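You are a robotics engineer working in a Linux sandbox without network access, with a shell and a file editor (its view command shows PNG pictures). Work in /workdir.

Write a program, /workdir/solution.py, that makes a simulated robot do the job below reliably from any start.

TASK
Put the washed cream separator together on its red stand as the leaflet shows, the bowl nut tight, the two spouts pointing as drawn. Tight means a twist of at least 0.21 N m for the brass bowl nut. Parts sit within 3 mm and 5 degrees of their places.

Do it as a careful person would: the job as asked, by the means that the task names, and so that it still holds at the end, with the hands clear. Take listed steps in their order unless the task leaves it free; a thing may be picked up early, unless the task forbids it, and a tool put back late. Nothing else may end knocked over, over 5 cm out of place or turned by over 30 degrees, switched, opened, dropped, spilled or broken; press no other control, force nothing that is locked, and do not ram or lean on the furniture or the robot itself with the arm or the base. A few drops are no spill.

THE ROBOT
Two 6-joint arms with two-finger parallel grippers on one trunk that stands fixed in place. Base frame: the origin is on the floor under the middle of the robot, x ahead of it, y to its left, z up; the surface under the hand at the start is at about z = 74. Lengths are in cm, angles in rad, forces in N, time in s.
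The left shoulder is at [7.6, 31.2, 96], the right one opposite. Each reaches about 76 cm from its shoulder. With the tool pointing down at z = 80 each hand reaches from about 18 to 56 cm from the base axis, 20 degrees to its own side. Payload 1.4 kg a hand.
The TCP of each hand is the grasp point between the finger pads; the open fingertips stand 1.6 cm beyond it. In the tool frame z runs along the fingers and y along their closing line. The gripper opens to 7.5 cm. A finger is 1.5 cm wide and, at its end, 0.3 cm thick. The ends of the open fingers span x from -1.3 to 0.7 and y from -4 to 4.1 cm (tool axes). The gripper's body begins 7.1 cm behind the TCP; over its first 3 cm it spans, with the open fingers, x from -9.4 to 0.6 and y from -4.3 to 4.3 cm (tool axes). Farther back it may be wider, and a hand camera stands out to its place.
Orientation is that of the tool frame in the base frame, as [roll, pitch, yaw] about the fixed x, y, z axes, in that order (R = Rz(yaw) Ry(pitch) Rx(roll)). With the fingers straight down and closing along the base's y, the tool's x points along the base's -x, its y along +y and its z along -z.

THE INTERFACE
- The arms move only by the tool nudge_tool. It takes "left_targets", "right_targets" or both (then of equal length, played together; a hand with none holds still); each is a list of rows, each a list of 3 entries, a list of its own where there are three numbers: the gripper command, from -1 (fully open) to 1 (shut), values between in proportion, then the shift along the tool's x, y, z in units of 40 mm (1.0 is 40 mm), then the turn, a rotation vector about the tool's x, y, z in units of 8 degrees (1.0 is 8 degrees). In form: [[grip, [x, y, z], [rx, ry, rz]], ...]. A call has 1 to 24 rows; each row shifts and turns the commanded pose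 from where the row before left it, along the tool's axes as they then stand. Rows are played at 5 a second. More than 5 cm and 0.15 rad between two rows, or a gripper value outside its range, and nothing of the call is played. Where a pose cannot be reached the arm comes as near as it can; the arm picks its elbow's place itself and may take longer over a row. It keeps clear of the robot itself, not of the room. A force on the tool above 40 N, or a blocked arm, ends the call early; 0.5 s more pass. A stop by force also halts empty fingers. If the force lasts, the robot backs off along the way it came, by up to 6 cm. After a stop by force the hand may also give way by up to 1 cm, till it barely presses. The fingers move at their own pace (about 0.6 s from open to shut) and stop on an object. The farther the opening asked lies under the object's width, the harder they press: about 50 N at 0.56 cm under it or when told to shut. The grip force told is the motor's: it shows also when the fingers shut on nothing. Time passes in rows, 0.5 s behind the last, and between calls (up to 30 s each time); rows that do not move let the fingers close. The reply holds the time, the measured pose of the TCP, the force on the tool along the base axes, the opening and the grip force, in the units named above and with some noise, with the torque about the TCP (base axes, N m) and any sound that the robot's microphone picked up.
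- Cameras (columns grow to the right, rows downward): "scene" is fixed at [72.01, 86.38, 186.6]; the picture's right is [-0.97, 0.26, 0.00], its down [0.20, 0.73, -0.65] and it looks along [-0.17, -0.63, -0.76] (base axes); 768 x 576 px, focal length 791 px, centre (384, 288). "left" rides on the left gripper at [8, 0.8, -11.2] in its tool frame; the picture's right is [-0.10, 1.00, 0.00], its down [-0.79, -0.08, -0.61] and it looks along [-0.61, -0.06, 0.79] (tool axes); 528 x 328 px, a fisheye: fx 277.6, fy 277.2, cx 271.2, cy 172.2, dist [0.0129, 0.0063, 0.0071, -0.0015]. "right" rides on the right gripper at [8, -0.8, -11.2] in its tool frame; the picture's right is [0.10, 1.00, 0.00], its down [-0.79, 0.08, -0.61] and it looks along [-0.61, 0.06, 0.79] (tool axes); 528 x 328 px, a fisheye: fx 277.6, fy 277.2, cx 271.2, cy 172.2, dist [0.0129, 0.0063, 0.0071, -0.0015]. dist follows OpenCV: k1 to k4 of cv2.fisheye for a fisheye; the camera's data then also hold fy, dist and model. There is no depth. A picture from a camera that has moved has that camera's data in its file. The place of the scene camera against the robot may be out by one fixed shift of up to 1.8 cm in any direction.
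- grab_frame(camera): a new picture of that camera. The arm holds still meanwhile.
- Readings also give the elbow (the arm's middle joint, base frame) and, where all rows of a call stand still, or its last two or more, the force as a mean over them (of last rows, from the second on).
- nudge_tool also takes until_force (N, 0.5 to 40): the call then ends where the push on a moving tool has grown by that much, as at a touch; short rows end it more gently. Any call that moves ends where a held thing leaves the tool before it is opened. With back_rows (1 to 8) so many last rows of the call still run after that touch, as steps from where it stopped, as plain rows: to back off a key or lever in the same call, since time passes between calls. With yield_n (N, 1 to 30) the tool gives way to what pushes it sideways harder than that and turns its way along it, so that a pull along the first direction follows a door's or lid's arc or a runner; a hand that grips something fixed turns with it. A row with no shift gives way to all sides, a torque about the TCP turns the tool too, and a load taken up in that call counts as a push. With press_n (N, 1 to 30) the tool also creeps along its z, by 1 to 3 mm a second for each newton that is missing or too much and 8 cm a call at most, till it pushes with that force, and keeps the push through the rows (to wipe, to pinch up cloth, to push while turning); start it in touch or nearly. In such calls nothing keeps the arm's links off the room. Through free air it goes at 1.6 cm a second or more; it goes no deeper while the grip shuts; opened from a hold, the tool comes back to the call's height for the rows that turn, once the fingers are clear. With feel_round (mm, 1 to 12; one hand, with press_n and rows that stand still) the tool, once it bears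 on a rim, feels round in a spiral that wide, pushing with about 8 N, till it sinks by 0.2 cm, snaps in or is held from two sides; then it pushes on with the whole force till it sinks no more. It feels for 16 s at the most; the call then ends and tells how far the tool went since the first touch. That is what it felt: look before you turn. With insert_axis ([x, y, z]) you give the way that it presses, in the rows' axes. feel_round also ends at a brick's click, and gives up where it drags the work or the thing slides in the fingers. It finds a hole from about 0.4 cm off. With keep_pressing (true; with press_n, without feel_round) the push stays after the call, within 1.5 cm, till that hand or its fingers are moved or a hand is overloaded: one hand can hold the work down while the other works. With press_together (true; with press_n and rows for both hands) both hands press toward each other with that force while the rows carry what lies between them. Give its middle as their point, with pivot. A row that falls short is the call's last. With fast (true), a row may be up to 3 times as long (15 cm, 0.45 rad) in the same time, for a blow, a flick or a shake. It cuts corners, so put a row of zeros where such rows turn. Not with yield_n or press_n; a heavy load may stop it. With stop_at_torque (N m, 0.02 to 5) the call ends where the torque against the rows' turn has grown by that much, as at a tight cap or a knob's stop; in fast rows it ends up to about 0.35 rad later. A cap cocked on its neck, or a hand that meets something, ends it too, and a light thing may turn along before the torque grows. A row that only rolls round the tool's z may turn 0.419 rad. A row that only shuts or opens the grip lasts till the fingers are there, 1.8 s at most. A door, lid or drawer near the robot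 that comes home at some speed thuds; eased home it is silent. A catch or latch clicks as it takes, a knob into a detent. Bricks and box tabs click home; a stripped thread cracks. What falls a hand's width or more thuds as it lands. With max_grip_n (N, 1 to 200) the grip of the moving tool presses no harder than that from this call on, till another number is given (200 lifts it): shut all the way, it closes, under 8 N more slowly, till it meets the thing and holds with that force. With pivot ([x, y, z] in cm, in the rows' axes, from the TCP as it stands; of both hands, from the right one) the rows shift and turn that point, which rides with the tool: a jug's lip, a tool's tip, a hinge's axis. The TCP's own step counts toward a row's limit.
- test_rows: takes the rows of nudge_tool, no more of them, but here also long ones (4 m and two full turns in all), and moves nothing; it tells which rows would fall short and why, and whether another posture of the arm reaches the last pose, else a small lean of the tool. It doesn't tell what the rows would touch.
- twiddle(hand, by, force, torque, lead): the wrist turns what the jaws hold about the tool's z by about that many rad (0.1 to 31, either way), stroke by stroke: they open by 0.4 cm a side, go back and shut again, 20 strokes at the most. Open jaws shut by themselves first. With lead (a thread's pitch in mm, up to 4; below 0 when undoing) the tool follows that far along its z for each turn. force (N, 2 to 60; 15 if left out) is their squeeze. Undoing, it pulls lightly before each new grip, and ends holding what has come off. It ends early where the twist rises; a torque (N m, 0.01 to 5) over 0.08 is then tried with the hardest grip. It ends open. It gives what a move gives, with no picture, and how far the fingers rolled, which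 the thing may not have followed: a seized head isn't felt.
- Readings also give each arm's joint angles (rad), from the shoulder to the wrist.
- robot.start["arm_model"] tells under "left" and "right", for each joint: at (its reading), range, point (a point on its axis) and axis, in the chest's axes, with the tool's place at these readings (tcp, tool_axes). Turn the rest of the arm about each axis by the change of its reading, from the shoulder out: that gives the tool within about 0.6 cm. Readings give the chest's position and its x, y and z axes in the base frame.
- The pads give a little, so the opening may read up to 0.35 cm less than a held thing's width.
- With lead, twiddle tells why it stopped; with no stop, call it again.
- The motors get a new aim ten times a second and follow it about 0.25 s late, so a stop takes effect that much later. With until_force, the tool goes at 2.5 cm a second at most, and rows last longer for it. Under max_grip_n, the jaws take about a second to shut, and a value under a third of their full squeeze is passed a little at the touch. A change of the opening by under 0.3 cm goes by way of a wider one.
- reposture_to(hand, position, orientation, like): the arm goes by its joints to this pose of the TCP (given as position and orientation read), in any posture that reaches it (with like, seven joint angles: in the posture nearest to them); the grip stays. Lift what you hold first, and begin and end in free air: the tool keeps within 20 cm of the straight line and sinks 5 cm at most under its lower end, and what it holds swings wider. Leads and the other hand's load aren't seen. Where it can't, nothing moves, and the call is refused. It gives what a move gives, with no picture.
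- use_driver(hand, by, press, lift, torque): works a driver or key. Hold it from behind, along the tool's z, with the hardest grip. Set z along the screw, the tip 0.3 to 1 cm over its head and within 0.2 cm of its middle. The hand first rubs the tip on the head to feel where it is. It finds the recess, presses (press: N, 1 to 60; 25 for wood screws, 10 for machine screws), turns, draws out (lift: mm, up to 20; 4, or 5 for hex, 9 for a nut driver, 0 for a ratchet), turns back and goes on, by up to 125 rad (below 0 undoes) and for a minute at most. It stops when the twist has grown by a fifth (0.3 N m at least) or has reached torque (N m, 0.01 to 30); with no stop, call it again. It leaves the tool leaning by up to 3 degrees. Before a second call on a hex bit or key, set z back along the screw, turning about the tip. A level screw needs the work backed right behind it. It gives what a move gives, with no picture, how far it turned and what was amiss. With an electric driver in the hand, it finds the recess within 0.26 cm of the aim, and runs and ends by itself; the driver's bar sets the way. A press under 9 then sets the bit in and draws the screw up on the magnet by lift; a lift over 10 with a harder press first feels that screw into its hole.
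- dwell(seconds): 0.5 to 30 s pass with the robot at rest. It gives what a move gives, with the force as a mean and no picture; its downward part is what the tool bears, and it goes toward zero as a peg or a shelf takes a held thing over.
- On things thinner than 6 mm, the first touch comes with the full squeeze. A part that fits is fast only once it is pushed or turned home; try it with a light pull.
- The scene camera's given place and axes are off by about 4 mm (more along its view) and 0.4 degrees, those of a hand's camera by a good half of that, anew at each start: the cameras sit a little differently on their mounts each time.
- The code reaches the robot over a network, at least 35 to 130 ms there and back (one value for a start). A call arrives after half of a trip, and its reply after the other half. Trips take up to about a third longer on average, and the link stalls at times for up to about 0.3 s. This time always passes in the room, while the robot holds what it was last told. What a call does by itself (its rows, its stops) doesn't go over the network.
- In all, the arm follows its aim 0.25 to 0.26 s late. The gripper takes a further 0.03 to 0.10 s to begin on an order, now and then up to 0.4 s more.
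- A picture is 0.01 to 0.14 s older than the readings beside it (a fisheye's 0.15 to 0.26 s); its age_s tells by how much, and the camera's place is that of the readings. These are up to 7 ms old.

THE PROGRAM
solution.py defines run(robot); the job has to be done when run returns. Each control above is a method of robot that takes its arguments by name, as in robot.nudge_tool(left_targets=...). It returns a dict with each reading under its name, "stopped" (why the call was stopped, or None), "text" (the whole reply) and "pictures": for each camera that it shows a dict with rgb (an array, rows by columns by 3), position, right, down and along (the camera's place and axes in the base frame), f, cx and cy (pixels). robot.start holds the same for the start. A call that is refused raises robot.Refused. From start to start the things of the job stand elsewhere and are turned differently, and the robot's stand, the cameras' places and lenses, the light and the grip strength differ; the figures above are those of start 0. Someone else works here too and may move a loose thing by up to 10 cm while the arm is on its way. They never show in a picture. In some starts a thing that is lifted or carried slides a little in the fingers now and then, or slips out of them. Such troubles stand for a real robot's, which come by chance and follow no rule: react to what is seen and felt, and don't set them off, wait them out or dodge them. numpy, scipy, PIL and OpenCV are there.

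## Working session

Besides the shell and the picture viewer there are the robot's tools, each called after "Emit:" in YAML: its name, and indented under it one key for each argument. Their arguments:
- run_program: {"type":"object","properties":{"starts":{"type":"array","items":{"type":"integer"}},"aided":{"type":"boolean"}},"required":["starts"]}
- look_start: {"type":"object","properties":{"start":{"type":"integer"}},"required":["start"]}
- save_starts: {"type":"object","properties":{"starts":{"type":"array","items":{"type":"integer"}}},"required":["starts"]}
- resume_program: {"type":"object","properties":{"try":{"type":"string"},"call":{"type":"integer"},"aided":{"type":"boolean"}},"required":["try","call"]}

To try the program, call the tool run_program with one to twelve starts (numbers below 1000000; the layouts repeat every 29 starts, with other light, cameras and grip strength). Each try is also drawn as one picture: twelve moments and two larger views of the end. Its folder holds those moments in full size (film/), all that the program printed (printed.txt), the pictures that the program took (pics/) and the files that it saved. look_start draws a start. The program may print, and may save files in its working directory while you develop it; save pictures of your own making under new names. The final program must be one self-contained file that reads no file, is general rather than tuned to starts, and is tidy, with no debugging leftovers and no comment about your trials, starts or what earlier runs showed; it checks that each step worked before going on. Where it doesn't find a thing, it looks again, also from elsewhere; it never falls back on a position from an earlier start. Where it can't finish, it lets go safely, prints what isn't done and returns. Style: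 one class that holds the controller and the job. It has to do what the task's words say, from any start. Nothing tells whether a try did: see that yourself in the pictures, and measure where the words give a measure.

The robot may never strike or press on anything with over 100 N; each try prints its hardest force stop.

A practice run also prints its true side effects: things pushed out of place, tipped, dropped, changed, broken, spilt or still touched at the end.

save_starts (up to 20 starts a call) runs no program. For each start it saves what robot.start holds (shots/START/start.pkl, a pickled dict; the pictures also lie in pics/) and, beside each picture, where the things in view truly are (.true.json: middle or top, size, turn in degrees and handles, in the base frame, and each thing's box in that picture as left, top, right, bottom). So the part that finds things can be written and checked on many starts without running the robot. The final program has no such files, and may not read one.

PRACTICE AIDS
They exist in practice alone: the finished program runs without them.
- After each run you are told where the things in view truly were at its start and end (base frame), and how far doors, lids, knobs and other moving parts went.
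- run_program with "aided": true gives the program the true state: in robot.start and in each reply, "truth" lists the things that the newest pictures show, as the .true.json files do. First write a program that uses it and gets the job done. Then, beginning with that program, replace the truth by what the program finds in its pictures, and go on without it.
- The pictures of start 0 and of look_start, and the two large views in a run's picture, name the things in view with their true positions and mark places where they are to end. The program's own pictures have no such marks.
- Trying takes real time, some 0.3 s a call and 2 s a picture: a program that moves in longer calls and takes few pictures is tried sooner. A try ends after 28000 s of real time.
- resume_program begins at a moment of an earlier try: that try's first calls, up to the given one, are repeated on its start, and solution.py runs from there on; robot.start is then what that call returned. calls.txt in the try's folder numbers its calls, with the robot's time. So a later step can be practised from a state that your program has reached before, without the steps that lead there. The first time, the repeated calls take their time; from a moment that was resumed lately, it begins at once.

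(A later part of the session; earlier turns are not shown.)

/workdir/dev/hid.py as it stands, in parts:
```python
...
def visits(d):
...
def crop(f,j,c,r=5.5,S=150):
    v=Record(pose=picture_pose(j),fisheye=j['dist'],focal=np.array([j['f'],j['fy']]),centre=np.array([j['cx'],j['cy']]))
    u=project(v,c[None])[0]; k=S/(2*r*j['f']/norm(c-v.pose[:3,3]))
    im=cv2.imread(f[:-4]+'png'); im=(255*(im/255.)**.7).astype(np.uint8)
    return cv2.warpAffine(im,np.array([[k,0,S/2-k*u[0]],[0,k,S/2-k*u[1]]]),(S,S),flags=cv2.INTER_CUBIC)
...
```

View /workdir/v/e196.png

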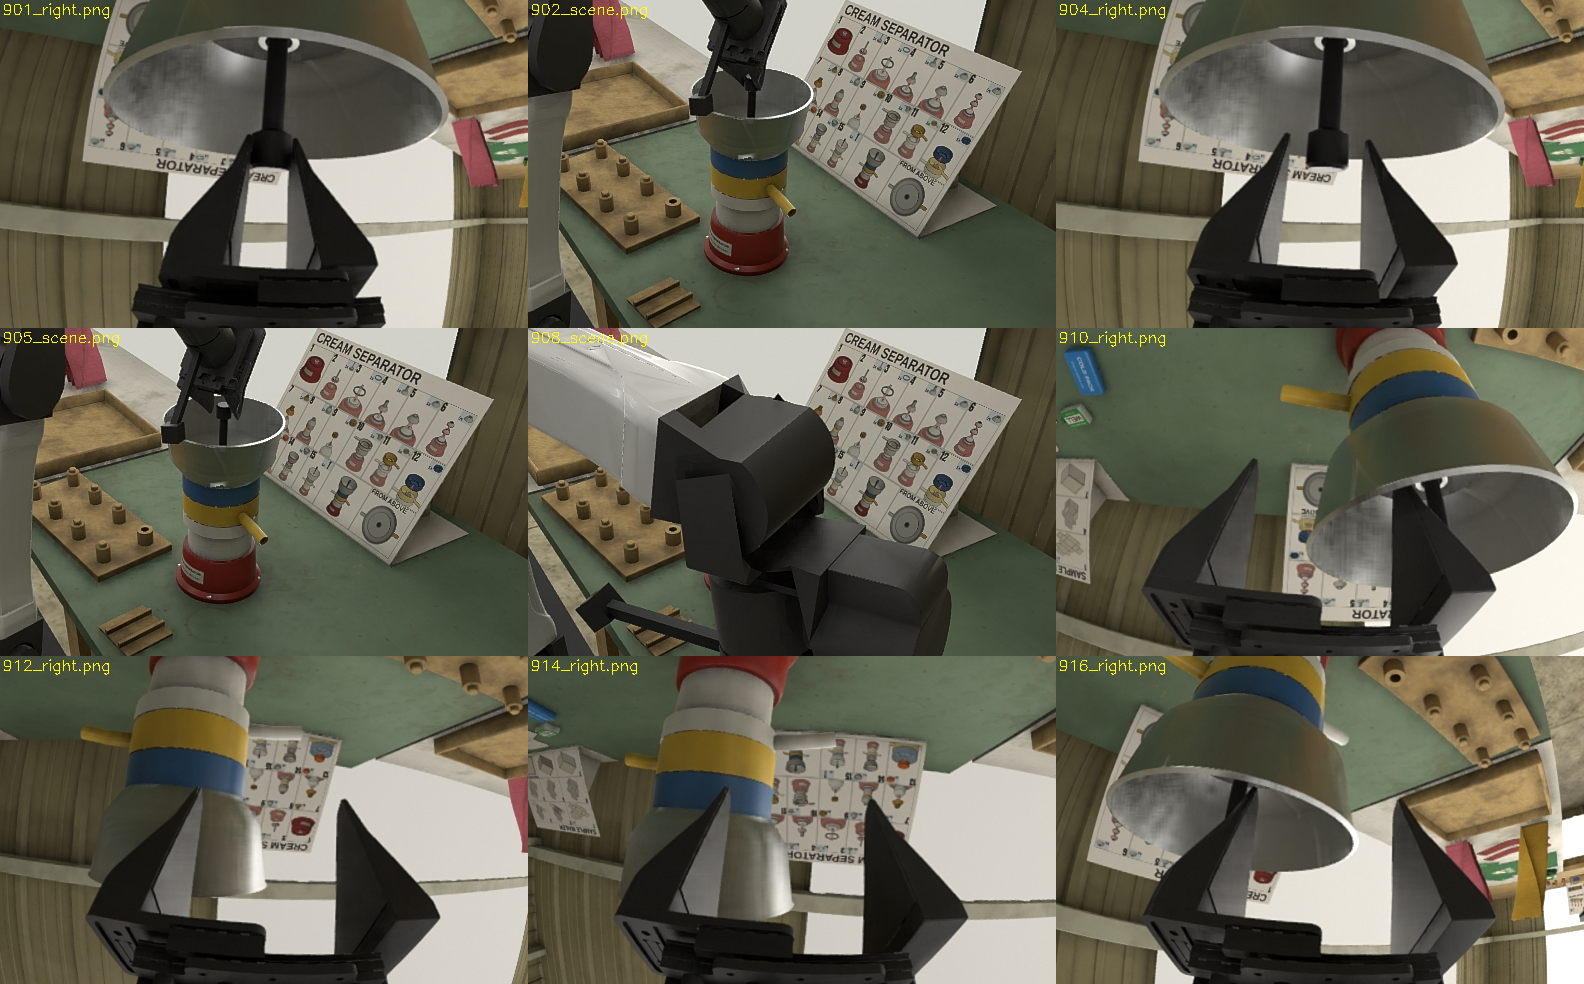

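View /workdir/v/hid.png

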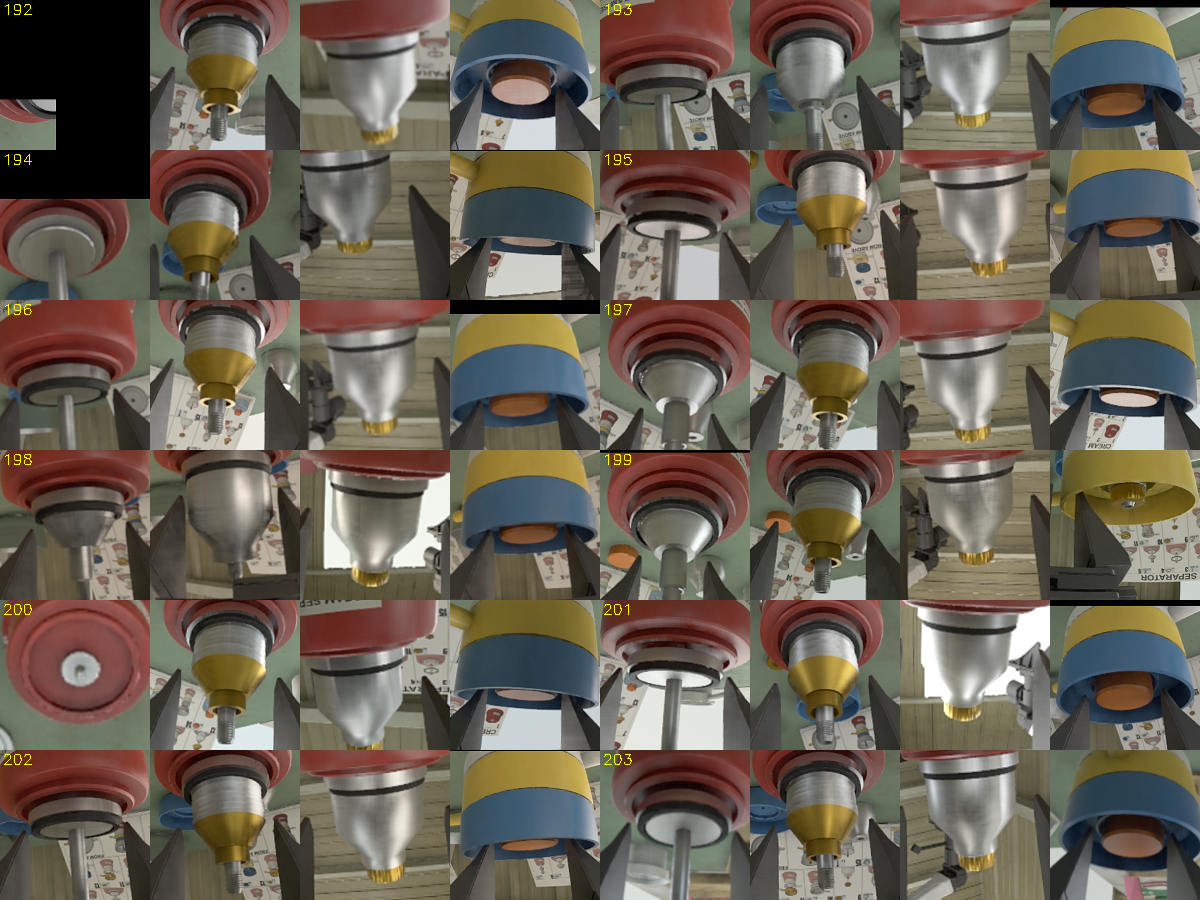

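```bash
cd /workdir/dev; cmp ../solution.py ../v/final_b.py && echo same; cat > hid2.py <<'E'
from hid import *
rows=[]
for n,idx,z,r in ((193,range(3,11),86,5.5),(198,range(2,10),86,5.5)):
    s,V=visits(f'../runs/041_start{n}'); rows.append(np.hstack([crop(*V[i][-1],np.r_[s[:2],z],r) for i in idx]))
s,V=visits('../runs/041_start199'); F=[x for v in V[16:18] for x in v]
rows.append(np.hstack([crop(*F[int(i)],np.r_[s[:2],92],6.5) for i in np.linspace(len(V[16])-1,len(F)-1,8)]))
cv2.imwrite('../v/hid2.png',np.vstack(rows))
E
python hid2.py; grep -n "^def \|^    def " ../solution.py | sed -n 25,100p | cut -c1-110; cat lib.py | head -40
```

```text
same
175:def arm_chain(hand, joints):
190:def joint_errors(hand, joints, errors):
220:def arm_spheres(hand, tool, opening):
235:def sweep(hand, start, end):
247:def closeness(gap, least, ample):
252:def crowding(centres, radii, other_arm):
258:def penalty(risk):
263:def turned(*profile):
277:def gap_to(shape, radii, heights):
341:def behind_turned(shape, points, eye):
356:def behind_convex(faces, points, eye):
365:def behind_gripper(width, points, eye):
374:def divide(lengths, spacing, least):
381:def turned_outline(shape, eye, spacing):
399:def mark_outline(kind, eyes):
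417:def finger_outline(width):
431:def picture_pose(picture):
436:def make_view(picture):
452:def seen(view, thing):
457:def project(view, points):
469:def in_picture(view, pixels, border=4):
473:def sample(image, pixels):
478:def edge_strength(view, pixels, normals):
484:def outline_in(view, points, directions):
492:def nearest_edges(view, pixels, normals, width):
507:def body_flow(view, points, directions, origin):
514:def best_step(view, points, directions, origin, spread):
528:def fit_outline(view, trace, start, spread):
557:def tints(view):
570:def colour_map(view, colour):
581:def surface_points(shape, count):
589:def outer_points(kind):
597:def colour_share(view, colours, places, points):
602:def likeness(view, colours, shape, places):
616:def likely_places(view, kind, foot, is_free):
639:def grip(width, opening, floor, band, force, wall=0.0, slant=0.0, steepest=np.pi / 2, dislike=0.0):
670:def fitting(kind, onto, gates, seat, drop=0.0, turn=None, snug=False, rise=0.3):
709:def grip_poses(way, short=0.0, tilts=TILTS):
721:def lift_for(thing):
752:    def __init__(self, robot):
776:    def reading(self, hand):
780:    def width(self, hand):
783:    def tool(self, hand, reading=None, errors=None):
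792:    def joints(self, hand, tool, rounds=12):
804:    def camera_pose(self, view, errors=None):
811:    def named(self, kind):
814:    def same(self, thing):
818:    def waiting(self, kind):
823:    def holder(self, thing):
826:    def standing(self):
829:    def place(self, thing):
832:    def hold(self, hand, errors=None):
837:    def thing_pose(self, thing):
842:    def fade(self, hand, part, kept, spread):
850:    def add_thing(self, kind, place, spread):
860:    def forget(self, thing):
863:    def set_place(self, thing, place, spread, carrier=None):
870:    def doubt(self, thing, aside, height=0.0):
874:    def jostle(self, aside):
881:    def assume(self, thing, target):
891:    def imagined(self):
898:    def all_rests(self):
904:    def behind_robot(self, view, points):
920:    def hidden(self, view, points, but):
934:    def tracer(self, view, thing):
944:    def absorb(self, view, fit, slopes, spread):
951:    def locate(self, view):
957:    def camera_slopes(self, view, point):
966:    def measure(self, view, thing):
996:    def sight(self, view, thing):
1003:    def sight_mark(self, view, thing):
1046:    def sight_held(self, view):
1069:    def find_fingers(self, view):
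1081:    def take_view(self, camera, picture=None):
1095:    def examine(self, view, things):
1111:    def look(self, camera, also=()):
import pickle,json,glob,sys,time,os
sys.path.insert(0,'/workdir/dev')
from mont import mont
_s=''.join(open(f).read() for f in sorted(glob.glob('/workdir/src/[a-m]_*.py')))+open('/workdir/dev/exp.py').read().replace("open('trace.txt','w',buffering=1)","sys.stdout")
open('/workdir/v/all.py','w').write(_s)
exec(compile(_s,'/workdir/v/all.py','exec'))
def shot_truth(s):
    out=[]
    for f in glob.glob(f'/workdir/shots/{s}/pics/*.true.json'):
        for t in truth_list(json.load(open(f))['things']):
            if not any(o[0]==t[0] and np.linalg.norm(o[1]-t[1])<1 for o in out): out.append(t[:3])
    return out
def overlay(A,view,sc=2,gam=.7,things=None):
    im=cv2.resize((255*(view.rgb[...,::-1]/255.)**gam).astype(np.uint8),None,fx=sc,fy=sc,interpolation=cv2.INTER_CUBIC)
    for t in things or A.things:
        P,_=A.tracer(view,t)(A.thing_pose(t))
        for u in np.round((project(view,P)+.5)*sc-.5).astype(int): im[u[1],u[0]]=(255,0,255)
    return im
def rundir(run): return glob.glob(f'/workdir/runs/{run}' if '_' in run else f'/workdir/runs/{run}*')[0]
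_L={}
def getlog(run):
    if run not in _L:
        _L.clear(); f=open(rundir(run)+'/log.pkl','rb'); L=pickle.load(f)
        if not isinstance(L,list):
            L=[L]
            try:
                while 1: L.append(pickle.load(f))
            except Exception: pass
        _L[run]=L
    return _L[run]
class Fake:
    n0=0; count=0; truth=[]; views=[]
    def __init__(s,r): s.r=r; s.truth=truth_list(r.get('truth',[]))
    def grab_frame(s,camera): return s.r
def at_view(run,i,cls=None):
    n,k,r,snap=getlog(run)[i]; return unsnap(snap,Fake(r),cls or Assembler),k['camera']
def replay_views(run):
    for i,(n,k,r,snap) in enumerate(getlog(run)):
        if n=='grab_frame' and snap: yield (i,*at_view(run,i))
def bright(im,g=.6): return (255*(im[...,::-1]/255.)**g).astype(np.uint8)
```

View /workdir/v/hid2.png

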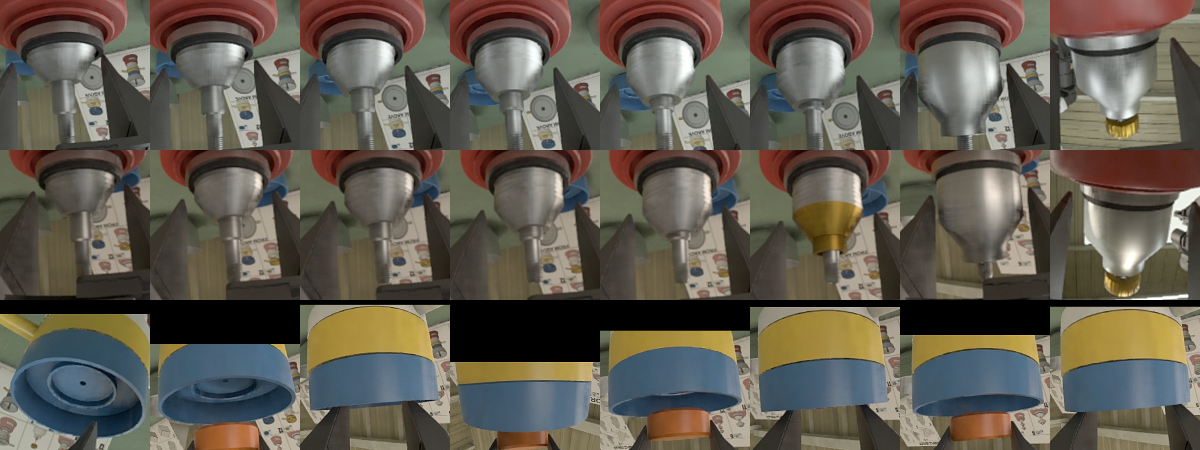

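Emit:
run_program:
  starts: [204,205,206,207]

```text
start 204: the program ran to its end; ended at 1334 s after 813 calls; force stops 0; side effects: none; picture: runs/042_start204/film.png
truly, at the start (base frame, cm): bowl base middle [52.8, 20.6, 78.4], turned -69.0 degrees; black sealing ring middle [34.7, 3.7, 75.6], turned -95.0 degrees; disc holder middle [36.7, -8.0, 76.3], turned -74.0 degrees; silver disc middle [30.1, 38.8, 77.7], turned -81.0 degrees; silver disc middle [31.4, 30.5, 77.7], turned -81.0 degrees; silver disc middle [34.0, 13.9, 77.7], turned -81.0 degrees; silver disc middle [38.4, 40.1, 77.7], turned -81.0 degrees; silver disc middle [39.7, 31.8, 77.7], turned -81.0 degrees; silver disc middle [41.0, 23.5, 77.7], turned -81.0 degrees; brass disc middle [32.7, 22.2, 78.2], turned -81.0 degrees; bowl hood middle [65.1, 17.1, 77.0], turned 23.0 degrees; white milk spout middle [62.0, 37.0, 77.3], turned -15.0 degrees; yellow cream spout middle [35.0, -27.2, 76.0], turned 85.0 degrees; blue float chamber middle [64.1, 3.0, 75.8], turned 9.0 degrees; orange float middle [50.0, -11.3, 75.0], turned -92.0 degrees; milk tank middle [57.6, -27.8, 78.2], turned -55.0 degrees
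truly, at the end (base frame, cm): white milk spout middle [48.0, 5.8, 84.3], turned 89.0 degrees; yellow cream spout middle [48.0, 0.2, 89.0], turned -89.0 degrees; blue float chamber middle [48.0, 3.1, 92.2], turned -7.0 degrees; milk tank middle [48.0, 3.1, 97.6], turned -4.0 degrees; black tank stopper middle [48.1, 3.1, 99.1], turned -95.0 degrees; white mailer left front ear middle [32.0, -65.4, 74.1], turned to -0.0 degrees (shut 90.0, open 0.0); white mailer left inner wall middle [41.5, -55.8, 74.1], turned to 0.0 degrees (shut 90.0, open 0.0); white mailer left wall top middle [41.5, -59.8, 74.1], turned to 0.0 degrees (shut 90.0, open 0.0); white mailer left outer wall middle [41.5, -63.9, 74.1], turned to -0.0 degrees (shut 90.0, open 0.0); white mailer front wall middle [31.8, -77.0, 74.1], turned to -0.0 degrees (shut 90.0, open 0.0); wooden linen tray middle [45.0, 64.0, 75.7], turned -90.0 degrees; peg board middle [36.2, 27.0, 76.5], turned -81.0 degrees; white mailer middle [41.5, -77.0, 74.1], turned -90.0 degrees; white mailer left back ear middle [51.0, -65.4, 74.1], turned to 0.0 degrees (shut 90.0, open 0.0); blue cold pack middle [52.0, -44.5, 74.8], turned -6.0 degrees; white mailer right front ear middle [32.0, -88.7, 74.1], turned to -0.0 degrees (shut 90.0, open 0.0)
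truly, parts that move: white mailer left inner wall turns from 90 (shut) to 0 (open) degrees: 0 at the start, 0 to 0 on the way, 0 at the end; white mailer left wall top turns from 90 (shut) to 0 (open) degrees: 0 at the start, 0 to 0 on the way, 0 at the end; white mailer left outer wall turns from 90 (shut) to 0 (open) degrees: -0 at the start, -0 to -0 on the way, -0 at the end; white mailer left back ear turns from 90 (shut) to 0 (open) degrees: 0 at the start, 0 to 0 on the way, 0 at the end; white mailer left front ear turns from 90 (shut) to 0 (open) degrees: -0 at the start, -0 to -0 on the way, -0 at the end; white mailer front wall turns from 90 (shut) to 0 (open) degrees: -0 at the start, -0 to -0 on the way, -0 at the end; white mailer right front ear turns from 90 (shut) to 0 (open) degrees: -0 at the start, -0 to -0 on the way, -0 at the end
The cream separator is put together.

start 205: the program ran to its end; ended at 1131 s after 678 calls; force stops 0; side effects: none; picture: runs/042_start205/film.png
truly, at the start (base frame, cm): bowl base middle [67.4, -4.4, 78.4], turned -112.0 degrees; black sealing ring middle [37.2, -16.9, 75.6], turned -99.0 degrees; disc holder middle [36.1, -35.5, 76.3], turned 51.0 degrees; silver disc middle [36.3, 21.5, 77.7], turned -90.0 degrees; silver disc middle [36.3, 13.1, 77.7], turned -90.0 degrees; silver disc middle [36.5, -3.7, 77.7], turned -90.0 degrees; silver disc middle [44.7, 21.6, 77.7], turned -90.0 degrees; silver disc middle [44.7, 13.2, 77.7], turned -90.0 degrees; silver disc middle [44.8, 4.8, 77.7], turned -90.0 degrees; brass disc middle [36.4, 4.7, 78.2], turned -90.0 degrees; bowl hood middle [65.8, -15.0, 77.0], turned 78.0 degrees; white milk spout middle [63.6, 12.4, 77.3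], turned 82.0 degrees; yellow cream spout middle [41.7, -52.6, 76.0], turned -110.0 degrees; blue float chamber middle [67.0, -30.9, 75.8], turned -139.0 degrees; orange float middle [54.0, -28.6, 75.0], turned -8.0 degrees; milk tank middle [66.5, -50.5, 78.2], turned -90.0 degrees
truly, at the end (base frame, cm): bowl base middle [53.0, -17.1, 86.2], turned -106.0 degrees; black sealing ring middle [53.0, -17.1, 82.8], turned -108.0 degrees; bowl hood middle [52.9, -17.1, 86.1], turned 53.0 degrees; white milk spout middle [53.1, -14.3, 84.3], turned 89.0 degrees; yellow cream spout middle [53.0, -20.0, 89.0], turned -90.0 degrees; blue float chamber middle [53.1, -17.2, 92.2], turned -113.0 degrees; milk tank middle [53.0, -17.2, 97.6], turned -75.0 degrees; black tank stopper middle [53.0, -17.2, 99.1], turned -105.0 degrees; brass bowl nut middle [53.0, -17.1, 89.7], turned 112.0 degrees; wooden linen tray middle [50.0, 44.0, 75.7], turned -90.0 degrees; white mailer left inner wall middle [46.5, -75.8, 74.1], turned to 0.0 degrees (shut 90.0, open 0.0)
truly, parts that move: white mailer left front ear turns from 90 (shut) to 0 (open) degrees: -0 at the start, -0 to -0 on the way, -0 at the end; white mailer left inner wall turns from 90 (shut) to 0 (open) degrees: 0 at the start, 0 to 0 on the way, 0 at the end; white mailer left wall top turns from 90 (shut) to 0 (open) degrees: 0 at the start, 0 to 0 on the way, 0 at the end; white mailer left outer wall turns from 90 (shut) to 0 (open) degrees: -0 at the start, -0 to -0 on the way, -0 at the end
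The cream separator is put together.

start 206: the program ran to its end; ended at 1253 s after 757 calls; force stops 0; side effects: none; picture: runs/042_start206/film.png
truly, at the start (base frame, cm): bowl base middle [52.8, 37.3, 78.4], turned -4.0 degrees; black sealing ring middle [34.8, 3.6, 75.6], turned -92.0 degrees; disc holder middle [35.7, -6.1, 76.3], turned -67.0 degrees; silver disc middle [34.5, 39.4, 77.7], turned -88.0 degrees; silver disc middle [34.8, 31.0, 77.7], turned -88.0 degrees; silver disc middle [35.3, 14.2, 77.7], turned -88.0 degrees; silver disc middle [42.9, 39.6, 77.7], turned -88.0 degrees; silver disc middle [43.2, 31.2, 77.7], turned -88.0 degrees; silver disc middle [43.4, 22.8, 77.7], turned -88.0 degrees; brass disc middle [35.0, 22.6, 78.2], turned -88.0 degrees; bowl hood middle [63.8, 12.1, 77.0], turned 92.0 degrees; white milk spout middle [66.0, 34.3, 77.3], turned 84.0 degrees; yellow cream spout middle [44.2, -29.5, 76.0], turned -32.0 degrees; blue float chamber middle [69.8, -5.6, 75.8], turned 5.0 degrees; orange float middle [56.6, -13.4, 75.0], turned -149.0 degrees; milk tank middle [68.0, -28.8, 78.2], turned -79.0 degrees
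truly, at the end (base frame, cm): white milk spout middle [53.1, 5.8, 84.3], turned 90.0 degrees; yellow cream spout middle [53.2, 0.1, 89.0], turned -90.0 degrees; blue float chamber middle [53.1, 2.9, 92.2], turned 50.0 degrees; milk tank middle [53.1, 2.9, 97.6], turned -61.0 degrees; black tank stopper middle [53.2, 2.9, 99.1], turned -98.0 degrees; white mailer left front ear middle [37.0, -65.4, 74.1], turned to -0.0 degrees (shut 90.0, open 0.0); white mailer left inner wall middle [46.5, -55.8, 74.1], turned to 0.0 degrees (shut 90.0, open 0.0); white mailer left wall top middle [46.5, -59.8, 74.1], turned to 0.0 degrees (shut 90.0, open 0.0); white mailer front wall middle [36.8, -77.0, 74.1], turned to -0.0 degrees (shut 90.0, open 0.0); white mailer left outer wall middle [46.5, -63.9, 74.1], turned to -0.0 degrees (shut 90.0, open 0.0); wooden linen tray middle [50.0, 64.0, 75.7], turned -90.0 degrees; peg board middle [39.1, 26.9, 76.5], turned -88.0 degrees
truly, parts that move: white mailer left front ear turns from 90 (shut) to 0 (open) degrees: -0 at the start, -0 to -0 on the way, -0 at the end; white mailer left inner wall turns from 90 (shut) to 0 (open) degrees: 0 at the start, 0 to 0 on the way, 0 at the end; white mailer left wall top turns from 90 (shut) to 0 (open) degrees: 0 at the start, 0 to 0 on the way, 0 at the end; white mailer front wall turns from 90 (shut) to 0 (open) degrees: -0 at the start, -0 to -0 on the way, -0 at the end; white mailer left outer wall turns from 90 (shut) to 0 (open) degrees: -0 at the start, -0 to -0 on the way, -0 at the end; white mailer left back ear turns from 90 (shut) to 0 (open) degrees: 0 at the start, 0 to 0 on the way, 0 at the end; white mailer left lid wing turns from 90 (shut) to 0 (open) degrees: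 0 at the start, 0 to 0 on the way, 0 at the end
The cream separator is put together.

start 207: the program ran to its end; ended at 1229 s after 723 calls; force stops 0; side effects: none; picture: runs/042_start207/film.png
truly, at the start (base frame, cm): bowl base middle [56.3, 7.6, 78.4], turned 15.0 degrees; black sealing ring middle [32.4, -0.6, 75.6], turned -100.0 degrees; disc holder middle [58.1, -4.1, 76.3], turned -6.0 degrees; silver disc middle [31.5, 36.8, 77.7], turned -89.0 degrees; silver disc middle [31.5, 28.4, 77.7], turned -89.0 degrees; silver disc middle [31.7, 11.6, 77.7], turned -89.0 degrees; silver disc middle [39.9, 36.9, 77.7], turned -89.0 degrees; silver disc middle [39.9, 28.5, 77.7], turned -89.0 degrees; silver disc middle [40.0, 20.1, 77.7], turned -89.0 degrees; brass disc middle [31.6, 20.0, 78.2], turned -89.0 degrees; bowl hood middle [66.9, -0.7, 77.0], turned -106.0 degrees; white milk spout middle [56.1, 24.6, 77.3], turned 76.0 degrees; yellow cream spout middle [34.3, -42.3, 76.0], turned 164.0 degrees; blue float chamber middle [60.8, -17.2, 75.8], turned -141.0 degrees; orange float middle [45.7, -23.1, 75.0], turned -10.0 degrees; milk tank middle [61.5, -35.5, 78.2], turned -90.0 degrees
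truly, at the end (base frame, cm): bowl base middle [48.0, -2.1, 86.2], turned -5.0 degrees; bowl hood middle [48.1, -2.0, 86.1], turned -101.0 degrees; white milk spout middle [47.9, 0.9, 84.3], turned 90.0 degrees; yellow cream spout middle [48.0, -4.8, 89.0], turned -89.0 degrees; blue float chamber middle [48.0, -2.1, 92.2], turned -136.0 degrees; orange float middle [48.2, -2.0, 92.4], turned 15.0 degrees; milk tank middle [48.0, -2.1, 97.6], turned -66.0 degrees; black tank stopper middle [47.9, -2.1, 99.1], turned -104.0 degrees; brass bowl nut middle [48.0, -2.1, 89.7], turned 9.0 degrees; white mailer left front ear middle [32.0, -70.4, 74.1], turned to -0.0 degrees (shut 90.0, open 0.0); white mailer left inner wall middle [41.5, -60.8, 74.1], turned to 0.0 degrees (shut 90.0, open 0.0); white mailer left wall top middle [41.5, -64.8, 74.1], turned to 0.0 degrees (shut 90.0, open 0.0); white mailer left outer wall middle [41.5, -68.9, 74.1], turned to -0.0 degrees (shut 90.0, open 0.0); wooden linen tray middle [45.0, 59.0, 75.7], turned -90.0 degrees; white mailer front wall middle [31.8, -82.0, 74.1], turned to -0.0 degrees (shut 90.0, open 0.0); peg board middle [35.8, 24.2, 76.5], turned -89.0 degrees
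truly, parts that move: white mailer left front ear turns from 90 (shut) to 0 (open) degrees: -0 at the start, -0 to -0 on the way, -0 at the end; white mailer left inner wall turns from 90 (shut) to 0 (open) degrees: 0 at the start, 0 to 0 on the way, 0 at the end; white mailer left wall top turns from 90 (shut) to 0 (open) degrees: 0 at the start, 0 to 0 on the way, 0 at the end; white mailer left outer wall turns from 90 (shut) to 0 (open) degrees: -0 at the start, -0 to -0 on the way, -0 at the end; white mailer front wall turns from 90 (shut) to 0 (open) degrees: -0 at the start, -0 to -0 on the way, -0 at the end; white mailer left back ear turns from 90 (shut) to 0 (open) degrees: 0 at the start, 0 to 0 on the way, 0 at the end; white mailer left lid wing turns from 90 (shut) to 0 (open) degrees: 0 at the start, 0 to 0 on the way, 0 at the end
The cream separator is put together.
```

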